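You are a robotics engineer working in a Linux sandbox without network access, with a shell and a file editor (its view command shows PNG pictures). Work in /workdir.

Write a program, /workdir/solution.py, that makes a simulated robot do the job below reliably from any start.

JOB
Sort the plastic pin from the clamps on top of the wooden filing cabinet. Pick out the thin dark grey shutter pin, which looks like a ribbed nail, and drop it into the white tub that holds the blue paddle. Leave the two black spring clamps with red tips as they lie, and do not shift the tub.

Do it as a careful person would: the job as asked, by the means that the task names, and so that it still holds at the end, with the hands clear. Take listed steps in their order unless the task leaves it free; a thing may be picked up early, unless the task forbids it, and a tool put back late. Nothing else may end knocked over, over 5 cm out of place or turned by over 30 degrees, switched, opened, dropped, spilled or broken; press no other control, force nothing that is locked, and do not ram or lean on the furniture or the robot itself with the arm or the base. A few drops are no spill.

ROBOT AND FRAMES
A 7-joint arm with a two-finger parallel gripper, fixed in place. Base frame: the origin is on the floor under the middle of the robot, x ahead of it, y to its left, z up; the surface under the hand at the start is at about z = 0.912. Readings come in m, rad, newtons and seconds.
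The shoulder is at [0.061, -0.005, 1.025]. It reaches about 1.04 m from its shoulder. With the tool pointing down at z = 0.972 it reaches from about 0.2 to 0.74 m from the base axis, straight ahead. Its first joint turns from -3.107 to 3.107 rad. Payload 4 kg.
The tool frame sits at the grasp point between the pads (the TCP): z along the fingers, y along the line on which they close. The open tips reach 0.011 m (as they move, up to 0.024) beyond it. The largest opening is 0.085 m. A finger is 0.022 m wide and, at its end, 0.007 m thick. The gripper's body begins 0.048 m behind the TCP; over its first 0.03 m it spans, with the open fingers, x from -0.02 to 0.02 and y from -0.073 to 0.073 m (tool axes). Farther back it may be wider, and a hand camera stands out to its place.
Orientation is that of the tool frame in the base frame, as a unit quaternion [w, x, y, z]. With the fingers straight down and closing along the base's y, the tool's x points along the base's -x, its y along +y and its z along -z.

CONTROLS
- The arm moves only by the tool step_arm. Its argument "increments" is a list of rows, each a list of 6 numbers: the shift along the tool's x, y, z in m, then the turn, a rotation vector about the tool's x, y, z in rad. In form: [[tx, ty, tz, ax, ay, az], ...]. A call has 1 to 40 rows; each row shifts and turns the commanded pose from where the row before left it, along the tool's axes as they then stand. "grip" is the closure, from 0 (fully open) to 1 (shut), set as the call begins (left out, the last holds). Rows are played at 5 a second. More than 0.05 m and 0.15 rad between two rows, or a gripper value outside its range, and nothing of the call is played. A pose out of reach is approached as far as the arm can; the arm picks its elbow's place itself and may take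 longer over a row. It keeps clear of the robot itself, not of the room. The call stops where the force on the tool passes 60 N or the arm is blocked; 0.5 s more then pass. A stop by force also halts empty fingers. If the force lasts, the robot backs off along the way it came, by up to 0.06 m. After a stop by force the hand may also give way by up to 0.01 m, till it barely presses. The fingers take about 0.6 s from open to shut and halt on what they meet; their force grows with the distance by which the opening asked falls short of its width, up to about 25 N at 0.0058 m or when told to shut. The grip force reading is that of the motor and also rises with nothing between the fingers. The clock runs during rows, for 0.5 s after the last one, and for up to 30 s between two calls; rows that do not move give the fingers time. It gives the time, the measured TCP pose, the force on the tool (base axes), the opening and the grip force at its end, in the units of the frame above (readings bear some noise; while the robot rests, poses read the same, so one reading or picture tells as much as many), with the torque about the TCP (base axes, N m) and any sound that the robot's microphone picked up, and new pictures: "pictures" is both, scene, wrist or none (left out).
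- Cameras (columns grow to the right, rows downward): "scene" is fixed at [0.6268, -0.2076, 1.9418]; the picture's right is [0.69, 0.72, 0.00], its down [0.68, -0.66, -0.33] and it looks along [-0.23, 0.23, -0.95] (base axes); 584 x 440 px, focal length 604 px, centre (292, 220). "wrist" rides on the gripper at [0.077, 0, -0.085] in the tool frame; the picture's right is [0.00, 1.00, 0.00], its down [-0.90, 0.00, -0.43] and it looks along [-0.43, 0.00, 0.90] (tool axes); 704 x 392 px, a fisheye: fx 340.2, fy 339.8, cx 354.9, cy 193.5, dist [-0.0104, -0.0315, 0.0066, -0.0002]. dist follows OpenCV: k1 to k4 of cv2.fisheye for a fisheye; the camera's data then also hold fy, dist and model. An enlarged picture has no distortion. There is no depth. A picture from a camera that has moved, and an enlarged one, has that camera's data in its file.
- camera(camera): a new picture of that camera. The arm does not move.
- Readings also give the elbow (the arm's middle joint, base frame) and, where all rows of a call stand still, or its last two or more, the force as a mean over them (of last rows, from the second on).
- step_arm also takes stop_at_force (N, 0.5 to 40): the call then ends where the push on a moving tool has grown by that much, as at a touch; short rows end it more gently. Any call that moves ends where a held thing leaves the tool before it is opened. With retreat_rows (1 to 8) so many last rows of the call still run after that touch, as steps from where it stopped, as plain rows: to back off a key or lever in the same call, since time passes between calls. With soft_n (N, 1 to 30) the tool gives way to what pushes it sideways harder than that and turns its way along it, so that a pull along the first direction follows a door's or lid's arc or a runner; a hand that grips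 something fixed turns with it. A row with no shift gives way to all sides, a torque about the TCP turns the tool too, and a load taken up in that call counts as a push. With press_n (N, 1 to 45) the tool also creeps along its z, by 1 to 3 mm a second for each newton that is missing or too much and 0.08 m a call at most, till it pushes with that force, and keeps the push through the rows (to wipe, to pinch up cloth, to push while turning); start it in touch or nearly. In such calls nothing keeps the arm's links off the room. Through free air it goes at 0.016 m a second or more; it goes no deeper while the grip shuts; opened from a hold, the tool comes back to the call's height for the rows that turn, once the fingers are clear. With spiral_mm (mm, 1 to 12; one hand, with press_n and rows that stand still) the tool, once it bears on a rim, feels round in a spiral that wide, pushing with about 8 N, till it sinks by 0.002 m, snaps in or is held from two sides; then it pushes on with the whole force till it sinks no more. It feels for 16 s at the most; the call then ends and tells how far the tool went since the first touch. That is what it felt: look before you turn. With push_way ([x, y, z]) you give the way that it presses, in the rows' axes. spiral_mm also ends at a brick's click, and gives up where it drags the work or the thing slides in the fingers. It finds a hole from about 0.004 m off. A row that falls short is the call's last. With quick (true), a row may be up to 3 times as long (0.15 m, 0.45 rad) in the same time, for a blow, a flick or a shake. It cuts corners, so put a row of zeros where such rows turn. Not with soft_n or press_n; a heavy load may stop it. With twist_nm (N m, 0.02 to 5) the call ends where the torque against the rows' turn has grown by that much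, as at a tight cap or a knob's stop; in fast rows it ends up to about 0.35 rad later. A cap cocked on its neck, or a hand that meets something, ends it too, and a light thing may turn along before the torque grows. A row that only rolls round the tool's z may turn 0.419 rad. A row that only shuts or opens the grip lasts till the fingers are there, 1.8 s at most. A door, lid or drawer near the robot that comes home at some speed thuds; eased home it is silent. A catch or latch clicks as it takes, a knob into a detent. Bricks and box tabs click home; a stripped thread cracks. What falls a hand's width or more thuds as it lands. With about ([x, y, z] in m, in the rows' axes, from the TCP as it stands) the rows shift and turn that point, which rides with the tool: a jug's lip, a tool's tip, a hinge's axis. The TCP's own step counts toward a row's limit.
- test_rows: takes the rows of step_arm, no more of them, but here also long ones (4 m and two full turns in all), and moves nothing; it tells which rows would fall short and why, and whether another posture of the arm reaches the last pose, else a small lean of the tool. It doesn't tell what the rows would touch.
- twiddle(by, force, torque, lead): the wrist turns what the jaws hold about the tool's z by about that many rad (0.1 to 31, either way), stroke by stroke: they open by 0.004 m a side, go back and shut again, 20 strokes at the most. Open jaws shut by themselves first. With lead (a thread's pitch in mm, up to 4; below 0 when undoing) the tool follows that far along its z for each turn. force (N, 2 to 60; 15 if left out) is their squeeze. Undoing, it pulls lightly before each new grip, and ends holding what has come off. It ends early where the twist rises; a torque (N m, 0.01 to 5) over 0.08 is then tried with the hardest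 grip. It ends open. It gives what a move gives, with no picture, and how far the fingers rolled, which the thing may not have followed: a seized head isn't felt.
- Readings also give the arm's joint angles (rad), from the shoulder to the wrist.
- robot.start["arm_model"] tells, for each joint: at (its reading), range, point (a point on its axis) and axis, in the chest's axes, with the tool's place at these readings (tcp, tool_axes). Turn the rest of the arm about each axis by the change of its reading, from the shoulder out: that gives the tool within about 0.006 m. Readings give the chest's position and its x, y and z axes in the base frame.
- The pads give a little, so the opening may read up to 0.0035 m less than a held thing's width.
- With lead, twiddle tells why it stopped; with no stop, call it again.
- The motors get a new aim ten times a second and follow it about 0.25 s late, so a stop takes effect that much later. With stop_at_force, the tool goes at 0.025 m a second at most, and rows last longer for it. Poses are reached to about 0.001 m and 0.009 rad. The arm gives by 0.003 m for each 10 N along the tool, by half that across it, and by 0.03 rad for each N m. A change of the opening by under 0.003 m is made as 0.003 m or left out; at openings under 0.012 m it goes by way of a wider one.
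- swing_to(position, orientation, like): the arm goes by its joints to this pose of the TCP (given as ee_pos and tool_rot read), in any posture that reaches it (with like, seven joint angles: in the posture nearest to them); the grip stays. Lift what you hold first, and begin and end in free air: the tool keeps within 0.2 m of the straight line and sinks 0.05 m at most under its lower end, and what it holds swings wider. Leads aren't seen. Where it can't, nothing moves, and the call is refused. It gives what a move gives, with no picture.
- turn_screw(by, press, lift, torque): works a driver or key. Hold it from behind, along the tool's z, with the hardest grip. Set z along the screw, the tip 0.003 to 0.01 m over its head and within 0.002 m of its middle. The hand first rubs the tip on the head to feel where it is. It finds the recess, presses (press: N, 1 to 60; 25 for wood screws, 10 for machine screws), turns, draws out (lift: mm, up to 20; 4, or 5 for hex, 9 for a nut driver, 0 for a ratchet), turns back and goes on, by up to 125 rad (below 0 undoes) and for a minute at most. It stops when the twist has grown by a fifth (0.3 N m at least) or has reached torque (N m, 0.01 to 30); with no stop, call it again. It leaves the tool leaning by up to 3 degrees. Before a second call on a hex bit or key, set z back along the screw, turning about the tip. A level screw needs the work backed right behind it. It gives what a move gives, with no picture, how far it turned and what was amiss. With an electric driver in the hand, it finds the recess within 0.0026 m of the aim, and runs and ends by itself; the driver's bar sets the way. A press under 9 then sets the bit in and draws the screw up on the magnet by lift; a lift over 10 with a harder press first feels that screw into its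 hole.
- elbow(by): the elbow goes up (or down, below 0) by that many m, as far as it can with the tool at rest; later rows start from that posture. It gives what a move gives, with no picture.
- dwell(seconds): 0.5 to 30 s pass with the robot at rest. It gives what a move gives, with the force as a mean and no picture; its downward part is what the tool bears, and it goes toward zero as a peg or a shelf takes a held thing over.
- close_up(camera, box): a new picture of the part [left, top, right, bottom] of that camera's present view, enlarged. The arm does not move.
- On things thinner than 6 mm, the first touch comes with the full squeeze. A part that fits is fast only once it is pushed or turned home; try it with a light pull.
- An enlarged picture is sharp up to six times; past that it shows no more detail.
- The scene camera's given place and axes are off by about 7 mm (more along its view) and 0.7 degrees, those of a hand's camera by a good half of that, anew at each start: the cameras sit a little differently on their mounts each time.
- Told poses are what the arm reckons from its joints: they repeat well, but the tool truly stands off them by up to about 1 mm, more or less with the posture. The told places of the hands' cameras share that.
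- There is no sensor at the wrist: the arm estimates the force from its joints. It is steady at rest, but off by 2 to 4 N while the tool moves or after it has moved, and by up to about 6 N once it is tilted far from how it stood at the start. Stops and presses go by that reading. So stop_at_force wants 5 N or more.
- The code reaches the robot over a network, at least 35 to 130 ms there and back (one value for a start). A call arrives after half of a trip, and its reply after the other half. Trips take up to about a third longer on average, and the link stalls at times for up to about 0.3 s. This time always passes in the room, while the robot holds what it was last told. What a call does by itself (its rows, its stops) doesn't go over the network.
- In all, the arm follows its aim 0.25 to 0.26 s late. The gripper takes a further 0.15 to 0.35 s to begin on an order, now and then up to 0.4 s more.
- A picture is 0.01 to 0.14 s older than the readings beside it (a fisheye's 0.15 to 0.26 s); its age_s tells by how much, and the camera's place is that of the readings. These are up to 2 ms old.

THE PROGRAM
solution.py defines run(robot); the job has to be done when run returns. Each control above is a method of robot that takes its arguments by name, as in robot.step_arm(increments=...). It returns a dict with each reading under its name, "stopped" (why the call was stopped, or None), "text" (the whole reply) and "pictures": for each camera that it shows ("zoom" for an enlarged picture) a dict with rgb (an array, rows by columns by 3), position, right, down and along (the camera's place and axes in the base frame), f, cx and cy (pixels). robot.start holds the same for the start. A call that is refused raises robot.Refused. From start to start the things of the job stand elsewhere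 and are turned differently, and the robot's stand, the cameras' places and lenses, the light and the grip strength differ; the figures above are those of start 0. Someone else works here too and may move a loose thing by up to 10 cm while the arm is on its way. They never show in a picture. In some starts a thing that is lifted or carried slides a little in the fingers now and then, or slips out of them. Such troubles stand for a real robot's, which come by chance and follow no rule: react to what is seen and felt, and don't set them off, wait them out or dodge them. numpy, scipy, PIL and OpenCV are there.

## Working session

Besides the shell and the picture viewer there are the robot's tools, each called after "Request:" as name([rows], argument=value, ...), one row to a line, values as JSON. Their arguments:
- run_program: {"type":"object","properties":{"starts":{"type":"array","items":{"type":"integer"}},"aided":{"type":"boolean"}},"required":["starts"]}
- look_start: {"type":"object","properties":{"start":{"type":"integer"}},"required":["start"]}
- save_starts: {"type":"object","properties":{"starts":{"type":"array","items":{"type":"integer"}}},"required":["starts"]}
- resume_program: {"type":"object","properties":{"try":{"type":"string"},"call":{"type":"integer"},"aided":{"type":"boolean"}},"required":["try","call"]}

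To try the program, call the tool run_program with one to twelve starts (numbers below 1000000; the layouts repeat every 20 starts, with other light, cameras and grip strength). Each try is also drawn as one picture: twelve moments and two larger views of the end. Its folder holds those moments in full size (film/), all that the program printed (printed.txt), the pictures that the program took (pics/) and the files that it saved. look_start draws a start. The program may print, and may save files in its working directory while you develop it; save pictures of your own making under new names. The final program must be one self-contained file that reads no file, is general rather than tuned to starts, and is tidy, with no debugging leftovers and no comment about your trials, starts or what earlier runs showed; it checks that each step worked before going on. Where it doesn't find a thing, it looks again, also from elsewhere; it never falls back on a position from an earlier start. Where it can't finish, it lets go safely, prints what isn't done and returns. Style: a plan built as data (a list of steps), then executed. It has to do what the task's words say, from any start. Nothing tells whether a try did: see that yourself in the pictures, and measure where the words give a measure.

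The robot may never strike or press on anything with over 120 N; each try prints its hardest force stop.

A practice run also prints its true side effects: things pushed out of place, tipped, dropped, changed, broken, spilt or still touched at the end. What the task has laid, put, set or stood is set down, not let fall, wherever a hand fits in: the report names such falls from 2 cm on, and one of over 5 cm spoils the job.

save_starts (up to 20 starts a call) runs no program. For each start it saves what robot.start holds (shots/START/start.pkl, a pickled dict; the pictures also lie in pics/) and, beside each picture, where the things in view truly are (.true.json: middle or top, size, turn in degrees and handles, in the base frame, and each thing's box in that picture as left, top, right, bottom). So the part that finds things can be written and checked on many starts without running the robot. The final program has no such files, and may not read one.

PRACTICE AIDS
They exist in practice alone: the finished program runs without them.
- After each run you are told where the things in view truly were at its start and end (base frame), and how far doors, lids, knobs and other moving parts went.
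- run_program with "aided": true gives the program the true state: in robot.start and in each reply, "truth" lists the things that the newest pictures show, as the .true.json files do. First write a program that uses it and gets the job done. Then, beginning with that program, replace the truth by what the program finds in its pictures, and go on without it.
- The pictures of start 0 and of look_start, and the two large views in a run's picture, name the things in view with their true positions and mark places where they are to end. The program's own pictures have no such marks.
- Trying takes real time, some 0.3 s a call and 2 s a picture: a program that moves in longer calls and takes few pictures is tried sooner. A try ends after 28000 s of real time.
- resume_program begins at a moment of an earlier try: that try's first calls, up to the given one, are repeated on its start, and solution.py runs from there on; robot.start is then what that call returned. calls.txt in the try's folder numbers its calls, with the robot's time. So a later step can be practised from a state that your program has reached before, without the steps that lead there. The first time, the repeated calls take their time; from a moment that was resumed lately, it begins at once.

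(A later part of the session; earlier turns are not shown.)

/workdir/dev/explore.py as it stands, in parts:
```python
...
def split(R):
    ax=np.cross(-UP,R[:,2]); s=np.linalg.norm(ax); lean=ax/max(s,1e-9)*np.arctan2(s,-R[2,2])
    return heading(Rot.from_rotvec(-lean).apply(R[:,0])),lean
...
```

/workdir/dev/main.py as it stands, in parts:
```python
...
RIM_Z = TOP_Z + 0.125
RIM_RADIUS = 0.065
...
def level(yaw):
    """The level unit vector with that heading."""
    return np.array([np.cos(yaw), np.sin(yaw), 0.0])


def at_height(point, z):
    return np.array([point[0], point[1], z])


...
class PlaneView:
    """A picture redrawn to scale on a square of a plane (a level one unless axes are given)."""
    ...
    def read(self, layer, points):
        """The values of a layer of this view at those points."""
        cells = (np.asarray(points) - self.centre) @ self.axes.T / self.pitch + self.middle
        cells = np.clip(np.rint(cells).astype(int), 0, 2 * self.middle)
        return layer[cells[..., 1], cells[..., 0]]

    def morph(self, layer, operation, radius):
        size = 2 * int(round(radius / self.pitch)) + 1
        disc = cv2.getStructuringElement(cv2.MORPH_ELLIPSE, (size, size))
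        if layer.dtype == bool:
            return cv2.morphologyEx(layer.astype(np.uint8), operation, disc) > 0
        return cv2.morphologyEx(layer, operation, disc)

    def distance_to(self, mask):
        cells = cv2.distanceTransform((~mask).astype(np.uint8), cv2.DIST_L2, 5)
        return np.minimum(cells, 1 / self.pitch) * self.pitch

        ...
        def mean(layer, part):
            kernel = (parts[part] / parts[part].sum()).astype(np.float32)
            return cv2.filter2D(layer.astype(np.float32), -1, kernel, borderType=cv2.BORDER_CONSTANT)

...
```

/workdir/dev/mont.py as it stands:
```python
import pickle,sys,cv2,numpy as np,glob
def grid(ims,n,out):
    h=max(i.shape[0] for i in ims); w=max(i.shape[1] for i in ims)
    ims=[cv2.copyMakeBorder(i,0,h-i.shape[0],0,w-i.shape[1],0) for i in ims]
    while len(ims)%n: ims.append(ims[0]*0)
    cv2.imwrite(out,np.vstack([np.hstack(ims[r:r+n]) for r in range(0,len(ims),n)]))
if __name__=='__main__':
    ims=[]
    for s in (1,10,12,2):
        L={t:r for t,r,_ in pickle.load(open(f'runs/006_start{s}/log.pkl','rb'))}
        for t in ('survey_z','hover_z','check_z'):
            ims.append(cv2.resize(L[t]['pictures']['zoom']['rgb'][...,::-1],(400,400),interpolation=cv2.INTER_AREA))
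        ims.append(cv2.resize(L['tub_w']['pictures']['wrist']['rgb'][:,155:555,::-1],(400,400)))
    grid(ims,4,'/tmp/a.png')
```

```bash
cd /workdir; cat -n dev/main.py | sed -n 330,800p; cat dev/explore.py
```

```text
   330	        low, under_rim = points[:, 2] < CLAMP_TOP_Z, points[:, 2] < RIM_Z + 0.005
   331	        return min(self.view.read(self.to_low, points[low]).min(),
   332	                   self.view.read(self.to_tall, points).min() - 0.005,
   333	                   apart(points[under_rim], self.tub.centre).min() - RIM_RADIUS - 0.004)
   334	
   335	
   336	# ---------------------------------------------------------------- the arm
   337	
   338	class Arm:
   339	    """Straight moves, the gripper and the cameras."""
   340	
   341	    def __init__(self, robot):
   342	        self.robot, self.reading = robot, robot.start
   343	        model = robot.start["arm_model"]
   344	        shoulder, elbow, wrist = (np.array(model["point"][joint]) for joint in (1, 3, 5))
   345	        self.shoulder = shoulder + robot.start["chest position"]
   346	        self.reach = np.linalg.norm(elbow - shoulder) + np.linalg.norm(wrist - elbow) - 0.02
   347	        self.hand_length = np.linalg.norm(wrist - model["tcp"])
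   348	        camera = robot.start["pictures"]["wrist"]
   349	        self.camera_place = self.axes.T @ (camera["position"] - self.position)
   350	        self.camera_tilt = np.arccos(camera["along"] @ self.axes[:, 2])
   351	        self.camera_error = np.zeros(3)
   352	
   353	    @property
   354	    def position(self):
   355	        return np.array(self.reading["ee_pos"])
   356	
   357	    @property
   358	    def axes(self):
   359	        w, x, y, z = self.reading["tool_rot"]
   360	        return Rotation.from_quat([x, y, z, w]).as_matrix()
   361	
   362	    @property
   363	    def pose(self):
   364	        x, _, z = self.axes.T
   365	        lean = lean_toward(heading(z), np.arctan2(np.hypot(z[0], z[1]), -z[2]))
   366	        return Pose(self.position, heading(Rotation.from_rotvec(-lean).apply(x)), lean)
   367	
   368	    @property
   369	    def gap(self):
   370	        return self.reading["finger_gap"]
   371	
   372	    def bearing(self, point):
   373	        return heading(point - self.shoulder)
   374	
   375	    def reachable_lean(self, pose):
   376	        """The pose's lean, with just as much more outward as it takes to reach it."""
   377	        for extra in np.arange(0, 0.9, 0.01):
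   378	            lean = pose.lean + lean_toward(self.bearing(pose.position), extra)
   379	            wrist = pose.position - self.hand_length * tool_axes(pose.yaw, lean)[:, 2]
   380	            if np.linalg.norm(wrist - self.shoulder) < self.reach:
   381	                break
   382	        return lean
   383	
   384	    def rows_to(self, goal, pace):
   385	        """Rows along the straight line, turning the way round that the last joint allows."""
   386	        start = self.pose
   387	        turn = wrap(goal.yaw - start.yaw)
   388	        last_joint = (self.reading["joint angles"][-1] + turn
   389	                      - wrap(self.bearing(goal.position) - self.bearing(start.position)))
   390	        turn += wrap(last_joint) - last_joint
   391	        shift, tilt = goal.position - start.position, self.reachable_lean(goal) - start.lean
   392	        count = int(np.ceil(max(np.linalg.norm(shift) / pace, np.hypot(turn, np.linalg.norm(tilt)) / 0.11, 1)))
   393	        while True:
   394	            rows, position, axes = [], start.position, self.axes
   395	            for share in np.arange(1, count + 1) / count:
   396	                pose = Pose(start.position + share * shift, start.yaw + share * turn,
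   397	                            start.lean + share * (goal.lean - start.lean))
   398	                next_axes = tool_axes(pose.yaw, self.reachable_lean(pose))
   399	                rows.append([*axes.T @ (pose.position - position),
   400	                             *Rotation.from_matrix(axes.T @ next_axes).as_rotvec()])
   401	                position, axes = pose.position, next_axes
   402	            if np.linalg.norm(np.array(rows)[:, 3:], axis=1).max() < 0.145 or count > 200:
   403	                return np.array(rows).tolist()
   404	            count += count // 2 + 1
   405	
   406	    def play(self, goal, pace, **options):
   407	        """Move toward the goal; tell why the move was stopped, if it was."""
   408	        rows = self.rows_to(goal, pace)
   409	        for first in range(0, len(rows), 40):
   410	            self.reading = self.robot.step_arm(increments=rows[first:first + 40], **options)
   411	            if self.reading["stopped"]:
   412	                return self.reading["stopped"]
   413	        return None
   414	
   415	    def move(self, goal, pace=0.03, gap=None, guarded=False):
   416	        """Go to the goal through free air. A guarded move is slow and ends at a light touch."""
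   417	        options = {} if gap is None else {"grip": 1 - gap / FULL_GAP}
   418	        if guarded:
   419	            options["stop_at_force"] = TOUCH_FORCE
   420	        stopped = self.play(goal, pace, **options)
   421	        if stopped:
   422	            raise Setback(f"the arm was {stopped}")
   423	        if np.linalg.norm(self.position - goal.position) > 0.008:
   424	            raise Setback("the arm fell short of its goal")
   425	
   426	    def shift(self, step, **options):
   427	        pose = self.pose
   428	        self.move(pose._replace(position=pose.position + step), **options)
   429	
   430	    def rise_to(self, z, **options):
   431	        if self.position[2] < z - 0.005:
   432	            self.shift((z - self.position[2]) * UP, **options)
   433	
   434	    def grip(self, gap):
   435	        self.reading = self.robot.step_arm(increments=[[0.0] * 6], grip=1 - gap / FULL_GAP)
   436	
   437	    def look_down_on(self, point, height, yaw, **options):
   438	        """Put the hand camera straight over the point."""
   439	        lean = lean_toward(yaw, self.camera_tilt)
   440	        position = at_height(point, TOP_Z + height) - tool_axes(yaw, lean) @ self.camera_place
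   441	        self.move(Pose(position, yaw, lean), **options)
   442	
   443	    def corrected(self, picture):
   444	        return dict(picture, position=picture["position"] + self.axes @ self.camera_error)
   445	
   446	    def scene_picture(self):
   447	        return self.robot.camera(camera="scene")["pictures"]["scene"]
   448	
   449	    def hand_picture(self):
   450	        return self.corrected(self.robot.camera(camera="wrist")["pictures"]["wrist"])
   451	
   452	    def enlarged(self, picture, point, half):
   453	        """A new, enlarged picture of a square round the point in the hand camera's picture."""
   454	        height, width = picture["rgb"].shape[:2]
   455	        column, row = np.clip(project(picture, point), half, (width - half, height - half)).astype(int).tolist()
   456	        reply = self.robot.close_up(camera="wrist", box=[column - half, row - half, column + half, row + half])
   457	        return self.corrected(reply["pictures"]["zoom"])
   458	
   459	
   460	# ---------------------------------------------------------------- the job
   461	
   462	class Job:
   463	    """The steps, and what they have learnt so far."""
   464	
   465	    def __init__(self, robot):
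   466	        self.arm = Arm(robot)
   467	        self.lookouts = []
   468	        self.tub = self.pin = self.surroundings = self.grasp = None
   469	        self.last_trace = None   # where the pin was last seen or held
   470	        self.pick_pose = None    # set while the pin is in the fingers
   471	        self.done = False
   472	
   473	    # Helpers
   474	
   475	    def survey(self, place):
   476	        """Look straight down on a place from high up, with the open fingers out of the way."""
   477	        arm = self.arm
   478	        arm.rise_to(TRAVEL_Z)
   479	        arm.look_down_on(place, SURVEY_HEIGHT, arm.bearing(place), gap=FULL_GAP)
   480	        return arm.hand_picture()
   481	
   482	    def places_for_pin(self):
   483	        if self.last_trace is not None:
   484	            yield self.last_trace
   485	        hint = find_pin(PlaneView(self.arm.scene_picture(), *WORK_AREA, 0.002), coarse=True)
   486	        if hint:
   487	            yield hint.centre
   488	        yield from self.lookouts
   489	
   490	    def grasp_pose(self, grasp, lift=0.0):
   491	        """The pose with the fingertips that far over the top, either side of the pin."""
   492	        yaw = self.pin.yaw + grasp.turn
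   493	        tips = at_height(self.pin.centre + grasp.along * level(self.pin.yaw), TOP_Z)
   494	        lean = self.arm.reachable_lean(Pose(tips + (TIP + 0.04) * UP, yaw, lean_toward(yaw, grasp.pitch)))
   495	        axes = tool_axes(yaw, lean)
   496	        lowest_corner = abs(axes[2, :2]) @ (FINGER_HALF_WIDTH, grasp.gap / 2 + TIP_THICKNESS)
   497	        return Pose(tips - TIP * axes[:, 2] + (lowest_corner + lift) * UP, yaw, lean)
   498	
   499	    def follow_pin(self, picture):
   500	        """Take the pin's place anew from a close picture; it must still lie about where it did."""
   501	        view = PlaneView(picture, self.pin.centre, 0.08)
   502	        pin = find_pin(view)
   503	        if pin is None:
   504	            raise Setback("the pin is no longer under the hand")
   505	        turned = wrap(2 * (pin.yaw - self.pin.yaw)) / 2
   506	        self.last_trace = pin.centre
   507	        if apart(pin.centre, self.pin.centre) > 0.02 or abs(turned) > 0.2:
   508	            raise Setback("the pin lies elsewhere now")
   509	        self.pin = pin._replace(yaw=self.pin.yaw + turned)
   510	        return view
   511	
   512	    def check_hold(self):
   513	        self.last_trace = self.arm.position
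   514	        if self.arm.gap < SHAFT_GAPS[0]:
   515	            self.pick_pose = None
   516	            raise Setback("the pin has left the fingers")
   517	
   518	    def drop_pose(self, z):
   519	        """The pose that holds the pin across the paddle, over its lower half, the tips at z."""
   520	        yaw = self.tub.paddle_yaw + np.pi / 2
   521	        if np.cos(yaw - self.arm.bearing(self.tub.centre)) < 0:
   522	            yaw += np.pi
   523	        middle = at_height(self.tub.centre, z + TIP) - 0.01 * level(self.tub.paddle_yaw)
   524	        off_middle = self.grasp.along * np.sign(np.cos(self.grasp.turn))
   525	        return Pose(middle + off_middle * level(yaw), yaw, NO_LEAN)
   526	
   527	    # Steps
   528	
   529	    def locate_tub(self):
   530	        picture = self.arm.scene_picture()
   531	        self.lookouts = self.lookouts or lookouts(PlaneView(picture, *WORK_AREA, 0.004)) or [WORK_AREA[0]]
   532	        self.tub = find_tub(picture, *WORK_AREA)
   533	        for place in self.lookouts:
   534	            self.tub = self.tub or find_tub(self.survey(place), place, 0.35)
   535	        if self.tub is None:
   536	            raise Setback("no tub with a blue paddle is in sight")
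   537	
   538	    def locate_pin(self):
   539	        for place in self.places_for_pin():
   540	            picture = self.survey(place)
   541	            pin = find_pin(PlaneView(picture, at_height(place, PIN_Z), 0.33, 0.0015))
   542	            if pin is None:
   543	                continue
   544	            if apart(pin.centre, place) > 0.04:
   545	                picture = self.survey(pin.centre)
   546	            view = PlaneView(self.arm.enlarged(picture, pin.centre, 140), pin.centre, 0.16)
   547	            self.pin = find_pin(view)
   548	            if self.pin:
   549	                self.last_trace = self.pin.centre
   550	                self.tub = find_tub(picture, self.pin.centre, 0.35) or self.tub
   551	                self.surroundings = Surroundings(view, self.pin, self.tub)
   552	                return
   553	        raise Setback("the pin is nowhere in sight on the top")
   554	
   555	    def choose_grasp(self):
   556	        """The plainest grasp that keeps the hand well off the clamps, the tub and all else."""
   557	        best_merit, self.grasp = -np.inf, None
   558	        for gap in (0.032, 0.026, 0.020, 0.016):
   559	            points = hand_points(gap)
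   560	            for along, flip, skew, pitch in product(np.arange(-0.028, 0.017, 0.004), (0, np.pi),
   561	                                                    (0, -0.3, 0.3, -0.6, 0.6), (0, -0.25, 0.25, -0.5, 0.5)):
   562	                play = gap / 2 - FINGER_HALF_WIDTH * np.tan(abs(skew)) - PIN_RADIUS / np.cos(skew)
   563	                grasp = Grasp(along, flip + skew, pitch, gap)
   564	                pose = self.grasp_pose(grasp)
   565	                facing = abs(wrap(pose.yaw - self.arm.bearing(pose.position)))
   566	                if play < 0.003 or facing > 2.8:
   567	                    continue
   568	                axes = tool_axes(pose.yaw, pose.lean)
   569	                room = self.surroundings.clearance(pose.position + points @ axes.T)
   570	                merit = (min(room, 0.008) + 0.5 * min(play, 0.009) - 0.1 * abs(along) - 0.008 * abs(skew)
   571	                         - 0.01 * np.linalg.norm(pose.lean) - 0.02 * abs(axes[2, 1]) - 0.0005 * facing)
   572	                if room > 0.0015 and merit > best_merit:
   573	                    best_merit, self.grasp = merit, grasp
   574	        if self.grasp is None:
   575	            raise Setback("there is no room for the fingers beside the pin")
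   576	
   577	    def line_up(self):
   578	        arm, grasp = self.arm, self.grasp
   579	        if apart(self.pin.centre, self.tub.centre) < RIM_RADIUS + 0.15:
   580	            arm.move(self.grasp_pose(grasp, 0.2), gap=grasp.gap)
   581	        arm.move(self.grasp_pose(grasp, 0.085), gap=grasp.gap)
   582	        picture = arm.hand_picture()
   583	        error = camera_error(picture, arm.position, arm.axes, arm.gap)
   584	        if error is not None:
   585	            arm.camera_error = arm.camera_error + error
   586	            picture["position"] = picture["position"] + arm.axes @ error
   587	        self.follow_pin(picture)
   588	        arm.move(self.grasp_pose(grasp, 0.035), pace=0.015)
   589	        self.follow_pin(arm.hand_picture())
   590	        arm.move(self.grasp_pose(grasp, 0.031))
   591	
   592	    def touch_down(self):
   593	        arm = self.arm
   594	        touched = arm.play(self.grasp_pose(self.grasp, -0.012), 0.004, stop_at_force=TOUCH_FORCE)
   595	        if not touched:
   596	            raise Setback("the fingertips did not meet the top")
   597	        if arm.position[2] > self.grasp_pose(self.grasp, 0.005).position[2]:
   598	            raise Setback("the fingertips met something above the top")
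   599	        arm.shift(0.0012 * UP)
   600	
   601	    def pinch(self):
   602	        arm = self.arm
   603	        arm.grip(0.0)
   604	        gap = arm.gap
   605	        if not SHAFT_GAPS[0] < gap < SHAFT_GAPS[1]:
   606	            arm.grip(self.grasp.gap)
   607	            raise Setback(f"the fingers shut to {gap * 1000:.1f} mm, which is not the pin's shaft")
   608	        self.pick_pose = arm.pose
   609	
   610	    def lift(self):
   611	        self.arm.shift(0.04 * UP, pace=0.008)
   612	        self.check_hold()
   613	        self.arm.rise_to(CARRY_Z, pace=0.02)
   614	        self.check_hold()
   615	
   616	    def carry_to_tub(self):
   617	        """Go over the tub and sight it afresh, until it is seen right under the camera."""
   618	        arm = self.arm
   619	        arm.rise_to(CARRY_Z)
   620	        for _ in range(4):
   621	            place = self.tub.centre
   622	            arm.look_down_on(place, TUB_VIEW_HEIGHT, self.drop_pose(RIM_Z).yaw, pace=0.02)
   623	            self.check_hold()
   624	            tub = find_tub(arm.hand_picture(), place, 0.22, 0.001)
   625	            if tub and apart(tub.centre, place) < 0.035:
   626	                self.tub = tub
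   627	                return
   628	            self.tub = tub or find_tub(arm.scene_picture(), *WORK_AREA) or self.tub
   629	        raise Setback("the tub is not under the hand")
   630	
   631	    def lower_into_tub(self):
   632	        self.arm.move(self.drop_pose(RIM_Z + 0.025), pace=0.015)
   633	        self.check_hold()
   634	        self.arm.move(self.drop_pose(RIM_Z - 0.032), pace=0.005, guarded=True)
   635	
   636	    def let_go(self):
   637	        self.arm.grip(0.024)
   638	        if self.arm.gap < 0.02:
   639	            raise Setback("the fingers did not open")
   640	        self.pick_pose, self.last_trace = None, self.tub.centre
   641	
   642	    def withdraw(self):
   643	        self.arm.rise_to(CARRY_Z, pace=0.015)
   644	
   645	    def confirm(self):
   646	        """The pin shows in the tub and nowhere round it."""
   647	        picture = self.survey(self.tub.centre)
   648	        stray = find_pin(PlaneView(picture, at_height(self.tub.centre, PIN_Z), 0.33, 0.0015))
   649	        if stray:
   650	            self.last_trace = stray.centre
   651	            raise Setback("the pin lies outside the tub")
   652	        self.tub = find_tub(picture, self.tub.centre, 0.22) or self.tub
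   653	        self.done = pin_shows_in_tub(self.arm.enlarged(picture, at_height(self.tub.centre, TOP_Z), 66), self.tub)
   654	        if not self.done:
   655	            raise Setback("the pin does not show in the tub")
   656	
   657	    def leave_safely(self):
   658	        """Lay the pin back where it was taken, if it is still held, and take the hand away."""
   659	        arm = self.arm
   660	        if self.pick_pose and arm.gap > SHAFT_GAPS[0]:
   661	            arm.rise_to(CARRY_Z)
   662	            arm.move(self.pick_pose._replace(position=at_height(self.pick_pose.position, CARRY_Z)))
   663	            arm.play(self.pick_pose, 0.005, stop_at_force=TOUCH_FORCE)
   664	            arm.grip(self.grasp.gap)
   665	        arm.rise_to(TRAVEL_Z)
   666	
   667	
   668	PLAN = [
   669	    Step("locate the tub", Job.locate_tub, back_to="locate the tub"),
   670	    Step("locate the pin", Job.locate_pin, back_to="confirm"),
   671	    Step("choose a grasp", Job.choose_grasp, back_to="locate the pin"),
   672	    Step("line up over the pin", Job.line_up, back_to="locate the pin"),
   673	    Step("touch down", Job.touch_down, back_to="locate the pin"),
   674	    Step("pinch the pin", Job.pinch, back_to="locate the pin"),
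   675	    Step("lift the pin", Job.lift, back_to="carry it to the tub"),
   676	    Step("carry it to the tub", Job.carry_to_tub, back_to="carry it to the tub"),
   677	    Step("lower it into the tub", Job.lower_into_tub, back_to="carry it to the tub"),
   678	    Step("let go", Job.let_go, back_to="let go"),
   679	    Step("withdraw", Job.withdraw, back_to="withdraw"),
   680	    Step("confirm", Job.confirm, back_to="locate the pin"),
   681	]
   682	
   683	
   684	def run(robot):
   685	    job = Job(robot)
   686	    names = [step.name for step in PLAN]
   687	    index = setbacks = 0
   688	    while index < len(PLAN) and setbacks <= MAX_SETBACKS:
   689	        step = PLAN[index]
   690	        try:
   691	            step.action(job)
   692	            index += 1
   693	        except (Setback, robot.Refused) as trouble:
   694	            print(f"{step.name}: {trouble}")
   695	            setbacks += 1
   696	            index = names.index(step.back_to)
   697	            if step.back_to == "carry it to the tub" and job.arm.gap < SHAFT_GAPS[0]:
   698	                job.pick_pose, job.last_trace = None, job.arm.position
   699	                index = names.index("locate the pin")
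   700	    if job.done:
   701	        print("Done: the pin is in the tub.")
   702	        return
   703	    print(f"Not done: the pin is not known to be in the tub; gave up at '{step.name}'.")
   704	    try:
   705	        job.leave_safely()
   706	    except (Setback, robot.Refused) as trouble:
   707	        print(f"The hand could not be taken clear: {trouble}")
import numpy as np, pickle
from scipy.spatial.transform import Rotation as Rot
TOP=0.912
UP=np.array([0,0,1.])
def wrap(a): return (a+np.pi)%(2*np.pi)-np.pi
def heading(v): return np.arctan2(v[1],v[0])
def level(a): return np.array([np.cos(a),np.sin(a),0.])
def attitude(yaw,lean=(0,0,0)):
    x=level(yaw); return Rot.from_rotvec(lean).as_matrix()@np.column_stack([x,np.cross(-UP,x),-UP])
def split(R):
    ax=np.cross(-UP,R[:,2]); s=np.linalg.norm(ax); lean=ax/max(s,1e-9)*np.arctan2(s,-R[2,2])
    return heading(Rot.from_rotvec(-lean).apply(R[:,0])),lean
def project(pic,P):
    v=np.asarray(P)-pic['position']; x,y,z=v@pic['right'],v@pic['down'],v@pic['along']
    if 'dist' in pic:
        r=np.hypot(x,y)+1e-9; t=np.arctan2(r,z); k=pic['dist']; s=t*(1+k[0]*t**2+k[1]*t**4+k[2]*t**6+k[3]*t**8)/r
    else: s=1/z
    return np.stack([pic['cx']+pic['f']*x*s,pic['cy']+pic.get('fy',pic['f'])*y*s],-1)
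def run(robot):
    st={'r':robot.start}; log=[('start',robot.start,robot.start)]
    SH=np.array([0.06,0,1.025])
    def pose():
        q=st['r']['tool_rot']; return np.array(st['r']['ee_pos']), Rot.from_quat([*q[1:], q[0]]).as_matrix()
    def reach(p,yaw,lean):
        out=np.cross(level(heading(p-SH)),UP)
        for a in np.arange(0,0.9,0.01):
            R=attitude(yaw,lean+a*out)
            if np.linalg.norm(p-0.31*R[:,2]-SH)<0.715: break
        return R
    def go(tag,p,yaw,lean=np.zeros(3),step=0.03,**kw):
        p=np.array(p,float); p0,R0=pose(); y0,l0=split(R0); q7=st['r']['joint angles'][6]
        d=wrap(yaw-y0); q=q7+d-wrap(heading(p-SH)-heading(p0-SH)); d+=wrap(q)-q
        n=int(max(1,np.ceil(np.linalg.norm(p-p0)/step),np.ceil(np.hypot(d,np.linalg.norm(lean-l0)+0.1)/0.12)))
        rows=[];pp,RR=p0,R0
        for k in range(1,n+1):
            pk=p0+(p-p0)*k/n; Rk=reach(pk,y0+d*k/n,l0+(lean-l0)*k/n)
            rows.append([float(v) for v in [*(RR.T@(pk-pp)),*Rot.from_matrix(RR.T@Rk).as_rotvec()]]); pp,RR=pk,Rk
        for i in range(0,len(rows),40):
            r=st['r']=robot.step_arm(increments=rows[i:i+40],**kw)
            if r['stopped']: break
        extra=[l for l in r['text'].split('\n') if l.split(':')[0] not in ('time_s','ee_pos','tool_rot','wrist_force','ft_torque','finger_gap','finger_force','joint angles','elbow','chest position','chest axes',"joints allow a turn about the tool's z of")]
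        print(tag,r['time_s'],'err',np.round((r['ee_pos']-p)*1000,1),'gap',r['finger_gap'],r['wrist_force'],r['joint angles'],extra)
    def grip(g):
        st['r']=robot.step_arm(increments=[[0]*6],grip=g); print('grip',st['r']['finger_gap'],st['r']['finger_force'])
    T={}
    def keep(tag,r):
        log.append((tag,r,st['r']))
        for t in r['truth']:
            k=t['name']
            if k in T and k!='spring clamp' and k!='cordless drill' and np.linalg.norm(np.subtract(T[k]['centre'],t['centre']))>0.003: print('   moved',tag,k,t['centre'],t['yaw'],t['tilt'])
            T[k]=t
        return r
    def pics(tag,at=None,half=100):
        w=keep(tag+'_w',robot.camera(camera='wrist'))
        if at is not None:
            u,v=project(w['pictures']['wrist'],at); u=int(np.clip(u,half,704-half)); v=int(np.clip(v,half,392-half))
            keep(tag+'_z',robot.close_up(camera='wrist',box=[u-half,v-half,u+half,v+half]))
    def look(tag,at,h,yaw):
        lean=0.444*np.cross(level(yaw),UP); R=attitude(yaw,lean)
        go(tag,np.array([at[0],at[1],TOP+h])-R@[0.077,0,-0.085],yaw,lean)
    for t in robot.start['truth']: T[t['name']]=t
    pin=lambda: np.array(T['mangled pin']['centre']); tub=lambda: np.array(T['old compound tub']['centre'])
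    def pinyaw():
        y=np.radians(T['mangled pin']['yaw']-90)
        return y if np.cos(y)>0 else y+np.pi
    try:
      for attempt in range(3):
        look('survey',pin(),0.42,heading(pin()-SH)); pics('survey',pin(),130)
        go('hover',[*pin()[:2],1.02],pinyaw(),grip=0.68); pics('hover',pin(),110)
        go('low',[*pin()[:2],0.975],pinyaw()); pics('low')
        go('low2',[*pin()[:2],0.975],pinyaw())
        go('touch',[*pin()[:2],0.925],pinyaw(),step=0.004,stop_at_force=6); pics('touch')
        p,R=pose(); go('up',p+[0,0,0.0015],pinyaw()); grip(1.0)
        y=pinyaw()
        go('lift',p+[0,0,0.06],y); pics('lift')
        if st['r']['finger_gap']>0.003: go('lift2',p+[0,0,0.17],y)
        if st['r']['finger_gap']>0.003:
            look('tub',tub(),0.33,-np.pi/4); pics('tub')
        if st['r']['finger_gap']<0.003:
            print('LOST'); p,R=pose(); go('rise',[*p[:2],1.2],split(R)[0],grip=0); keep('scene',robot.camera(camera='scene')); continue
        d=tub()+0.012*level(np.pi/4)
        go('abovetub',[d[0],d[1],1.1],-np.pi/4); pics('abovetub')
        go('intub',[d[0],d[1],1.025],-np.pi/4,step=0.01,stop_at_force=6); pics('intub')
        grip(0.72)
        go('out',[d[0],d[1],1.1],-np.pi/4)
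        look('check',tub(),0.33,-np.pi/4); pics('check',tub(),70)
        break
    finally:
        pickle.dump(log,open('log.pkl','wb'))
```

Request:
run_program(starts=[200,201,202,203,204,205,206,207,208,209,210,211])

```text
start 200: the program ran to its end; ended at 40 s after 25 calls; force stops 0; side effects: none; picture: runs/009_start200/film.png
truly, at the start (base frame, m): mangled pin middle [0.633, 0.026, 0.918], turned 135.0 degrees; old compound tub middle [0.417, -0.134, 0.975], turned -155.0 degrees; spring clamp middle [0.636, 0.221, 0.925], turned 81.0 degrees; spring clamp middle [0.504, 0.083, 0.924], turned 54.0 degrees; plastic paint paddle middle [0.396, -0.156, 1.002], turned 134.0 degrees; cordless drill middle [0.322, -0.222, 1.023], turned 140.0 degrees; cordless drill middle [0.275, -0.339, 1.023], turned 127.0 degrees; tape measure middle [0.637, -0.283, 0.945], turned 135.0 degrees
truly, at the end (base frame, m): mangled pin middle [0.442, -0.115, 0.93], turned 20.0 degrees; old compound tub middle [0.417, -0.134, 0.975], turned -155.0 degrees; spring clamp middle [0.636, 0.221, 0.925], turned 81.0 degrees; spring clamp middle [0.504, 0.083, 0.924], turned 54.0 degrees; plastic paint paddle middle [0.395, -0.156, 1.002], turned 134.0 degrees; cordless drill middle [0.322, -0.222, 1.023], turned 140.0 degrees; cordless drill middle [0.275, -0.339, 1.023], turned 127.0 degrees; tape measure middle [0.637, -0.283, 0.945], turned 135.0 degrees
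  grasp [0.    0.    0.    0.032] pin [0.637 0.025] 45 t 8.4
Done: the pin is in the tub.

start 201: the program ran to its end; ended at 42 s after 25 calls; force stops 0; side effects: none; picture: runs/009_start201/film.png
truly, at the start (base frame, m): mangled pin middle [0.633, -0.045, 0.918], turned 135.0 degrees; old compound tub middle [0.417, -0.205, 0.975], turned -155.0 degrees; spring clamp middle [0.514, -0.064, 0.925], turned 151.0 degrees; spring clamp middle [0.721, -0.129, 0.924], turned 123.0 degrees; cordless drill middle [0.322, -0.293, 1.023], turned 140.0 degrees; plastic paint paddle middle [0.396, -0.227, 1.002], turned 134.0 degrees; cordless drill middle [0.275, -0.41, 1.023], turned 127.0 degrees
truly, at the end (base frame, m): mangled pin middle [0.437, -0.181, 0.929], turned 39.0 degrees; old compound tub middle [0.417, -0.205, 0.975], turned -155.0 degrees; spring clamp middle [0.514, -0.064, 0.925], turned 151.0 degrees; spring clamp middle [0.721, -0.129, 0.924], turned 123.0 degrees; plastic paint paddle middle [0.396, -0.227, 1.002], turned 134.0 degrees; cordless drill middle [0.322, -0.293, 1.023], turned 140.0 degrees; cordless drill middle [0.275, -0.41, 1.023], turned 127.0 degrees; tape measure middle [0.637, -0.353, 0.945], turned 135.0 degrees
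  grasp [0.008 0.    0.    0.032] pin [ 0.635 -0.038] 44 t 8.4
Done: the pin is in the tub.

start 202: the program ran to its end; ended at 41 s after 25 calls; force stops 0; side effects: none; picture: runs/009_start202/film.png
truly, at the start (base frame, m): mangled pin middle [0.704, -0.045, 0.918], turned 135.0 degrees; old compound tub middle [0.488, -0.205, 0.975], turned -155.0 degrees; spring clamp middle [0.74, 0.16, 0.925], turned -32.0 degrees; spring clamp middle [0.575, -0.101, 0.924], turned -32.0 degrees; plastic paint paddle middle [0.466, -0.227, 1.002], turned 134.0 degrees
truly, at the end (base frame, m): mangled pin middle [0.511, -0.183, 0.93], turned 62.0 degrees; old compound tub middle [0.488, -0.205, 0.975], turned -155.0 degrees; spring clamp middle [0.74, 0.16, 0.925], turned -32.0 degrees; spring clamp middle [0.575, -0.101, 0.924], turned -32.0 degrees; plastic paint paddle middle [0.466, -0.227, 1.002], turned 134.0 degrees; cordless drill middle [0.392, -0.293, 1.023], turned 140.0 degrees; cordless drill middle [0.346, -0.41, 1.023], turned 127.0 degrees; tape measure middle [0.707, -0.353, 0.945], turned 135.0 degrees
truly, parts that move: upper side filing cabinet drawer slides from 0 (shut) to 313 (open) mm: 0 at the start, 0 to 0 on the way, 0 at the end
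  grasp [0.    0.    0.    0.032] pin [ 0.704 -0.042] 45 t 8.6
Done: the pin is in the tub.

start 203: the program ran to its end; ended at 42 s after 25 calls; force stops 0; side effects: none; picture: runs/009_start203/film.png
truly, at the start (base frame, m): mangled pin middle [0.668, -0.009, 0.918], turned 135.0 degrees; old compound tub middle [0.453, -0.17, 0.975], turned -155.0 degrees; spring clamp middle [0.955, 0.019, 0.925], turned 117.0 degrees; spring clamp middle [0.56, 0.057, 0.925], turned -124.0 degrees; cordless drill middle [0.357, -0.257, 1.023], turned 140.0 degrees; plastic paint paddle middle [0.431, -0.191, 1.002], turned 134.0 degrees; cordless drill middle [0.31, -0.375, 1.023], turned 127.0 degrees
truly, at the end (base frame, m): mangled pin middle [0.478, -0.15, 0.932], turned 25.0 degrees; old compound tub middle [0.453, -0.17, 0.975], turned -155.0 degrees; spring clamp middle [0.955, 0.019, 0.925], turned 117.0 degrees; spring clamp middle [0.56, 0.057, 0.925], turned -124.0 degrees; plastic paint paddle middle [0.431, -0.191, 1.002], turned 134.0 degrees; cordless drill middle [0.357, -0.257, 1.023], turned 140.0 degrees; cordless drill middle [0.31, -0.375, 1.023], turned 127.0 degrees; tape measure middle [0.672, -0.318, 0.945], turned 135.0 degrees
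truly, parts that move: upper side filing cabinet drawer slides from 0 (shut) to 313 (open) mm: 0 at the start, 0 to 0 on the way, 0 at the end
  grasp [0.    0.    0.    0.032] pin [ 0.672 -0.001] 44 t 8.6
Done: the pin is in the tub.

start 204: the program ran to its end; ended at 41 s after 25 calls; force stops 0; side effects: none; picture: runs/009_start204/film.png
truly, at the start (base frame, m): mangled pin middle [0.668, -0.009, 0.918], turned 135.0 degrees; old compound tub middle [0.453, -0.17, 0.975], turned -155.0 degrees; spring clamp middle [0.963, 0.022, 0.925], turned 168.0 degrees; spring clamp middle [0.741, -0.189, 0.924], turned -142.0 degrees; cordless drill middle [0.357, -0.257, 1.023], turned 140.0 degrees; plastic paint paddle middle [0.431, -0.191, 1.002], turned 134.0 degrees; cordless drill middle [0.31, -0.375, 1.023], turned 127.0 degrees
truly, at the end (base frame, m): mangled pin middle [0.475, -0.147, 0.931], turned -144.0 degrees; old compound tub middle [0.453, -0.17, 0.975], turned -155.0 degrees; spring clamp middle [0.963, 0.022, 0.925], turned 168.0 degrees; spring clamp middle [0.741, -0.189, 0.924], turned -142.0 degrees; plastic paint paddle middle [0.431, -0.191, 1.002], turned 134.0 degrees; cordless drill middle [0.357, -0.257, 1.023], turned 140.0 degrees; cordless drill middle [0.31, -0.375, 1.023], turned 127.0 degrees; tape measure middle [0.672, -0.318, 0.945], turned 135.0 degrees
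  grasp [0.    0.    0.    0.032] pin [ 0.668 -0.013] 44 t 8.6
Done: the pin is in the tub.

start 205: the program ran to its end; ended at 41 s after 25 calls; force stops 0; side effects: none; picture: runs/009_start205/film.png
truly, at the start (base frame, m): mangled pin middle [0.704, -0.045, 0.918], turned 135.0 degrees; old compound tub middle [0.488, -0.205, 0.975], turned -155.0 degrees; spring clamp middle [0.852, 0.096, 0.925], turned -62.0 degrees; spring clamp middle [0.866, -0.155, 0.924], turned 77.0 degrees
truly, at the end (base frame, m): mangled pin middle [0.505, -0.179, 0.93], turned 44.0 degrees; old compound tub middle [0.488, -0.205, 0.975], turned -155.0 degrees; spring clamp middle [0.852, 0.096, 0.925], turned -62.0 degrees; spring clamp middle [0.866, -0.155, 0.924], turned 77.0 degrees; plastic paint paddle middle [0.466, -0.226, 1.001], turned 134.0 degrees; cordless drill middle [0.392, -0.293, 1.023], turned 140.0 degrees; cordless drill middle [0.346, -0.41, 1.023], turned 127.0 degrees; tape measure middle [0.707, -0.353, 0.945], turned 135.0 degrees
  grasp [0.    0.    0.    0.032] pin [ 0.701 -0.043] 44 t 8.6
Done: the pin is in the tub.

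start 206: the program ran to its end; ended at 42 s after 25 calls; force stops 0; side effects: none; picture: runs/009_start206/film.png
truly, at the start (base frame, m): mangled pin middle [0.668, -0.08, 0.918], turned 135.0 degrees; old compound tub middle [0.453, -0.24, 0.975], turned -155.0 degrees; spring clamp middle [0.827, -0.17, 0.925], turned 170.0 degrees; spring clamp middle [0.556, -0.148, 0.924], turned -60.0 degrees; plastic paint paddle middle [0.431, -0.262, 1.002], turned 134.0 degrees; cordless drill middle [0.357, -0.328, 1.023], turned 140.0 degrees
truly, at the end (base frame, m): mangled pin middle [0.464, -0.21, 0.931], turned 71.0 degrees; old compound tub middle [0.453, -0.24, 0.975], turned -155.0 degrees; spring clamp middle [0.827, -0.17, 0.925], turned 170.0 degrees; spring clamp middle [0.556, -0.148, 0.924], turned -60.0 degrees; plastic paint paddle middle [0.431, -0.262, 1.001], turned 135.0 degrees; cordless drill middle [0.357, -0.328, 1.023], turned 140.0 degrees; cordless drill middle [0.31, -0.445, 1.023], turned 127.0 degrees; tape measure middle [0.672, -0.389, 0.945], turned 135.0 degrees
  grasp [0.    0.    0.    0.032] pin [ 0.671 -0.076] 44 t 9.1
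Done: the pin is in the tub.

start 207: the program ran to its end; ended at 40 s after 25 calls; force stops 0; side effects: none; picture: runs/009_start207/film.png
truly, at the start (base frame, m): mangled pin middle [0.597, -0.009, 0.918], turned 135.0 degrees; old compound tub middle [0.382, -0.17, 0.975], turned -155.0 degrees; spring clamp middle [0.861, 0.158, 0.925], turned 140.0 degrees; spring clamp middle [0.691, -0.145, 0.924], turned -81.0 degrees; plastic paint paddle middle [0.36, -0.191, 1.002], turned 134.0 degrees; cordless drill middle [0.286, -0.257, 1.023], turned 140.0 degrees
truly, at the end (base frame, m): mangled pin middle [0.4, -0.143, 0.929], turned -127.0 degrees; old compound tub middle [0.382, -0.17, 0.975], turned -155.0 degrees; spring clamp middle [0.861, 0.158, 0.925], turned 140.0 degrees; spring clamp middle [0.691, -0.145, 0.924], turned -81.0 degrees; plastic paint paddle middle [0.36, -0.191, 1.002], turned 135.0 degrees; cordless drill middle [0.286, -0.257, 1.023], turned 140.0 degrees; cordless drill middle [0.24, -0.375, 1.023], turned 127.0 degrees; tape measure middle [0.601, -0.318, 0.945], turned 135.0 degrees
  grasp [0.    0.    0.    0.032] pin [ 0.599 -0.016] 44 t 8.7
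Done: the pin is in the tub.

start 208: the program ran to its end; ended at 96 s after 133 calls; force stops 0; side effects: none; picture: runs/009_start208/film.png
truly, at the start (base frame, m): mangled pin middle [0.668, -0.009, 0.918], turned 135.0 degrees; old compound tub middle [0.453, -0.17, 0.975], turned -155.0 degrees; spring clamp middle [0.664, 0.122, 0.925], turned 25.0 degrees; spring clamp middle [0.832, -0.008, 0.924], turned -157.0 degrees; cordless drill middle [0.357, -0.257, 1.023], turned 140.0 degrees; plastic paint paddle middle [0.431, -0.191, 1.002], turned 134.0 degrees; cordless drill middle [0.31, -0.375, 1.023], turned 127.0 degrees
truly, at the end (base frame, m): mangled pin middle [0.481, -0.155, 0.932], turned -158.0 degrees; old compound tub middle [0.453, -0.17, 0.975], turned -155.0 degrees; spring clamp middle [0.664, 0.122, 0.925], turned 25.0 degrees; spring clamp middle [0.832, -0.008, 0.924], turned -157.0 degrees; plastic paint paddle middle [0.431, -0.191, 1.002], turned 134.0 degrees; cordless drill middle [0.357, -0.257, 1.023], turned 140.0 degrees; cordless drill middle [0.31, -0.375, 1.023], turned 127.0 degrees; tape measure middle [0.672, -0.318, 0.945], turned 135.0 degrees
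truly, parts that move: upper side filing cabinet drawer slides from 0 (shut) to 313 (open) mm: 0 at the start, 0 to 0 on the way, 0 at the end
  grasp [0.    0.    0.    0.032] pin [ 0.67  -0.003] 44 t 8.2
carry it to the tub: the tub is not under the hand
carry it to the tub: the tub is not under the hand
carry it to the tub: the tub is not under the hand
carry it to the tub: the tub is not under the hand
carry it to the tub: the tub is not under the hand
carry it to the tub: the tub is not under the hand
carry it to the tub: the tub is not under the hand
carry it to the tub: the tub is not under the hand
carry it to the tub: the tub is not under the hand
Done: the pin is in the tub.

start 209: the program ran to its end; ended at 41 s after 25 calls; force stops 0; side effects: none; picture: runs/009_start209/film.png
truly, at the start (base frame, m): mangled pin middle [0.668, -0.009, 0.918], turned 135.0 degrees; old compound tub middle [0.453, -0.17, 0.975], turned -155.0 degrees; spring clamp middle [0.797, 0.255, 0.925], turned -70.0 degrees; spring clamp middle [0.755, -0.234, 0.924], turned 173.0 degrees; plastic paint paddle middle [0.431, -0.191, 1.002], turned 134.0 degrees; cordless drill middle [0.357, -0.257, 1.023], turned 140.0 degrees; cordless drill middle [0.31, -0.375, 1.023], turned 127.0 degrees
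truly, at the end (base frame, m): mangled pin middle [0.474, -0.147, 0.929], turned 39.0 degrees; old compound tub middle [0.453, -0.17, 0.975], turned -155.0 degrees; spring clamp middle [0.797, 0.255, 0.925], turned -70.0 degrees; spring clamp middle [0.755, -0.234, 0.924], turned 173.0 degrees; plastic paint paddle middle [0.431, -0.191, 1.002], turned 134.0 degrees; cordless drill middle [0.357, -0.257, 1.023], turned 140.0 degrees; cordless drill middle [0.31, -0.375, 1.023], turned 127.0 degrees; tape measure middle [0.672, -0.318, 0.945], turned 135.0 degrees
  grasp [0.    0.    0.    0.032] pin [ 0.672 -0.007] 44 t 8.4
Done: the pin is in the tub.

start 210: the program ran to its end; ended at 39 s after 25 calls; force stops 0; side effects: none; picture: runs/009_start210/film.png
truly, at the start (base frame, m): mangled pin middle [0.668, -0.08, 0.918], turned 135.0 degrees; old compound tub middle [0.453, -0.24, 0.975], turned -155.0 degrees; spring clamp middle [0.615, 0.0, 0.925], turned 8.0 degrees; spring clamp middle [0.589, -0.305, 0.924], turned -129.0 degrees; plastic paint paddle middle [0.431, -0.262, 1.002], turned 134.0 degrees; cordless drill middle [0.357, -0.328, 1.023], turned 140.0 degrees
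truly, at the end (base frame, m): mangled pin middle [0.468, -0.212, 0.93], turned 46.0 degrees; old compound tub middle [0.453, -0.24, 0.975], turned -155.0 degrees; spring clamp middle [0.615, 0.0, 0.925], turned 8.0 degrees; spring clamp middle [0.589, -0.305, 0.924], turned -129.0 degrees; plastic paint paddle middle [0.431, -0.262, 1.002], turned 135.0 degrees; cordless drill middle [0.357, -0.328, 1.023], turned 140.0 degrees; cordless drill middle [0.31, -0.445, 1.023], turned 127.0 degrees; tape measure middle [0.672, -0.389, 0.945], turned 135.0 degrees
  grasp [0.    0.    0.    0.026] pin [ 0.666 -0.071] 44 t 8.4
Done: the pin is in the tub.

start 211: the program ran to its end; ended at 42 s after 25 calls; force stops 0; side effects: none; picture: runs/009_start211/film.png
truly, at the start (base frame, m): mangled pin middle [0.668, -0.08, 0.918], turned 135.0 degrees; old compound tub middle [0.453, -0.24, 0.975], turned -155.0 degrees; spring clamp middle [0.826, 0.076, 0.925], turned -93.0 degrees; spring clamp middle [0.751, -0.205, 0.924], turned -148.0 degrees; cordless drill middle [0.357, -0.328, 1.023], turned 140.0 degrees; plastic paint paddle middle [0.431, -0.262, 1.002], turned 134.0 degrees; cordless drill middle [0.31, -0.445, 1.023], turned 127.0 degrees
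truly, at the end (base frame, m): mangled pin middle [0.476, -0.219, 0.929], turned 44.0 degrees; old compound tub middle [0.453, -0.24, 0.975], turned -155.0 degrees; spring clamp middle [0.826, 0.076, 0.925], turned -93.0 degrees; spring clamp middle [0.751, -0.205, 0.924], turned -148.0 degrees; plastic paint paddle middle [0.431, -0.262, 1.002], turned 134.0 degrees; cordless drill middle [0.357, -0.328, 1.023], turned 140.0 degrees; cordless drill middle [0.31, -0.445, 1.023], turned 127.0 degrees; tape measure middle [0.672, -0.389, 0.945], turned 135.0 degrees
  grasp [0.    0.    0.    0.032] pin [ 0.668 -0.081] 44 t 8.3
Done: the pin is in the tub.
```

```bash
cd /workdir; cat > dev/t5.py <<'E'
import sys,pickle,numpy as np,cv2
sys.path.insert(0,'dev')
import main as M
from mont import grid
L=pickle.load(open('runs/009_start208/log.pkl','rb'))
ims=[]
for i,(step,n,k,o,last) in enumerate(L):
    if step.startswith('carry') and n=='camera' and k['camera']=='wrist':
        p=o['pictures']['wrist']; ims.append(p['rgb']); 
        if len(ims)==1: first=p
print(len(ims))
v=M.PlaneView(first,np.array([0.453,-0.17,M.RIM_Z]),0.22,0.001)
cv2.imwrite('dev/o.png',np.hstack([cv2.resize(ims[0],(792,441))[...,::-1],v.rgb[...,::-1].astype(np.uint8),np.dstack([v.blue*255]*3).astype(np.uint8)]))
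E
python dev/t5.py; ls runs/009_start208
```

```text
37
calls.txt
film
film.png
log.pkl
pics
printed.txt
solution.py
```

View /workdir/dev/o.png

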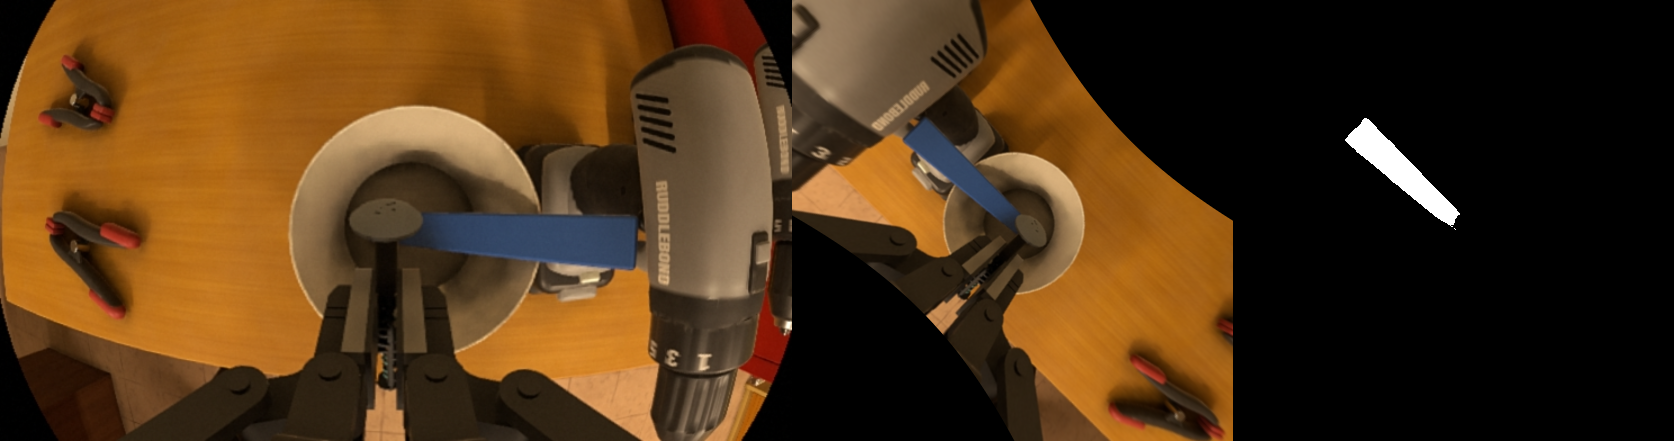

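```bash
cd /workdir; cat > dev/t6.py <<'E'
import sys,pickle,glob,numpy as np,cv2
sys.path.insert(0,'dev')
import main as M
from main import *
def scan(picture, around, half_size, pitch):
    view = PlaneView(picture, at_height(around, RIM_Z), half_size, pitch)
    blue = view.morph(view.blue, cv2.MORPH_OPEN, 0.004)
    white = cv2.GaussianBlur(np.log(view.rgb.min(axis=-1) + 30), (0, 0), 0.001 / pitch)
    slope = np.stack([*np.gradient(white, pitch)[::-1], 0 * white], axis=-1) * view.seen[..., None]
    slope /= np.maximum(np.linalg.norm(slope, axis=-1, keepdims=True), 20)
    spokes = np.array([level(yaw) for yaw in np.linspace(0, 2 * np.pi, 72, endpoint=False)])
    centres = view.points[view.distance_to(blue) < 0.7 * RIM_RADIUS]
    out=[]
    for r in np.arange(0.061,0.0735,0.001):
        edges = view.read(slope, centres[:, None] + r * spokes)
        out.append(((edges * spokes).sum(axis=-1) ** 8).mean(axis=1).max())
    return out
for f in sorted(glob.glob('runs/00[789]_*/log.pkl')):
    L=pickle.load(open(f,'rb'))
    for i,(step,n,k,o,last) in enumerate(L):
        if step.startswith('carry') and n=='camera' and k['camera']=='wrist':
            p=o['pictures']['wrist']; c=p['position']+0*p['along']
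            s=scan(p,c,0.22,0.001)
            print(f.split('/')[1],np.round(p['position'][2],3),round(p['f']),' '.join('%.2f'%x for x in s), 'best r',61+int(np.argmax(s))); break
E
python dev/t6.py
```

```text
007_start21 1.241 340 0.48 0.53 0.53 0.67 0.70 0.76 0.77 0.76 0.62 0.56 0.51 0.45 0.41 best r 67
007_start3 1.241 340 0.53 0.56 0.66 0.73 0.77 0.81 0.79 0.68 0.54 0.50 0.45 0.43 0.43 best r 66
007_start30 1.242 340 0.51 0.55 0.62 0.74 0.78 0.79 0.78 0.69 0.55 0.51 0.47 0.47 0.41 best r 66
007_start32 1.24 340 0.52 0.51 0.52 0.54 0.59 0.74 0.76 0.79 0.78 0.78 0.59 0.50 0.46 best r 68
007_start45 1.242 340 0.73 0.77 0.84 0.82 0.80 0.57 0.53 0.48 0.43 0.41 0.38 0.36 0.34 best r 63
007_start47 1.241 340 0.61 0.71 0.78 0.80 0.78 0.66 0.56 0.51 0.45 0.42 0.38 0.36 0.35 best r 64
008_start104 1.242 340 0.56 0.67 0.73 0.78 0.81 0.79 0.72 0.53 0.49 0.46 0.42 0.38 0.35 best r 65
008_start108 1.241 340 0.49 0.49 0.50 0.53 0.57 0.67 0.73 0.76 0.78 0.78 0.71 0.54 0.48 best r 69
008_start109 1.241 340 0.52 0.56 0.60 0.71 0.73 0.76 0.79 0.68 0.55 0.50 0.47 0.41 0.38 best r 67
008_start111 1.242 340 0.54 0.58 0.74 0.75 0.77 0.77 0.72 0.59 0.54 0.48 0.42 0.39 0.36 best r 65
008_start113 1.243 340 0.61 0.70 0.73 0.76 0.78 0.73 0.57 0.50 0.44 0.42 0.39 0.36 0.34 best r 65
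008_start114 1.244 340 0.54 0.59 0.69 0.70 0.72 0.74 0.74 0.62 0.53 0.52 0.47 0.42 0.41 best r 67
008_start115 1.241 340 0.53 0.62 0.72 0.76 0.79 0.78 0.75 0.57 0.51 0.48 0.44 0.42 0.38 best r 65
008_start118 1.242 340 0.52 0.53 0.57 0.56 0.71 0.73 0.78 0.78 0.75 0.61 0.55 0.48 0.46 best r 68
008_start119 1.243 340 0.49 0.52 0.54 0.60 0.70 0.75 0.77 0.75 0.70 0.57 0.51 0.49 0.44 best r 67
008_start120 1.242 340 0.45 0.45 0.46 0.51 0.53 0.58 0.71 0.74 0.78 0.81 0.77 0.55 0.53 best r 70
008_start122 1.242 340 0.51 0.54 0.68 0.71 0.74 0.77 0.76 0.62 0.57 0.50 0.47 0.42 0.43 best r 66
008_start126 1.242 340 0.54 0.56 0.66 0.71 0.74 0.76 0.74 0.66 0.56 0.50 0.48 0.47 0.46 best r 66
009_start200 1.242 340 0.48 0.51 0.55 0.66 0.72 0.80 0.78 0.78 0.65 0.54 0.49 0.46 0.42 best r 66
009_start201 1.242 340 0.51 0.52 0.53 0.63 0.68 0.73 0.77 0.76 0.66 0.52 0.49 0.43 0.42 best r 67
009_start202 1.242 340 0.53 0.59 0.73 0.77 0.77 0.77 0.75 0.60 0.53 0.49 0.47 0.45 0.43 best r 66
009_start203 1.242 340 0.48 0.50 0.52 0.67 0.72 0.76 0.80 0.79 0.59 0.54 0.50 0.47 0.43 best r 67
009_start204 1.241 340 0.48 0.48 0.52 0.57 0.60 0.70 0.76 0.78 0.78 0.78 0.63 0.53 0.52 best r 68
009_start205 1.242 340 0.49 0.52 0.56 0.69 0.72 0.77 0.78 0.76 0.60 0.52 0.47 0.46 0.43 best r 67
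009_start206 1.241 340 0.47 0.51 0.58 0.69 0.76 0.74 0.76 0.70 0.59 0.54 0.50 0.45 0.46 best r 67
009_start207 1.242 340 0.72 0.76 0.78 0.77 0.74 0.58 0.49 0.45 0.41 0.38 0.37 0.36 0.35 best r 63
009_start208 1.242 340 0.49 0.44 0.43 0.47 0.47 0.50 0.53 0.69 0.76 0.77 0.77 0.75 0.67 best r 71
009_start209 1.242 340 0.56 0.54 0.68 0.71 0.75 0.75 0.75 0.65 0.51 0.47 0.45 0.41 0.40 best r 66
009_start210 1.242 340 0.51 0.53 0.55 0.68 0.74 0.76 0.77 0.75 0.56 0.53 0.49 0.45 0.41 best r 67
009_start211 1.242 340 0.53 0.50 0.45 0.47 0.47 0.49 0.55 0.68 0.74 0.78 0.78 0.76 0.66 best r 71
```

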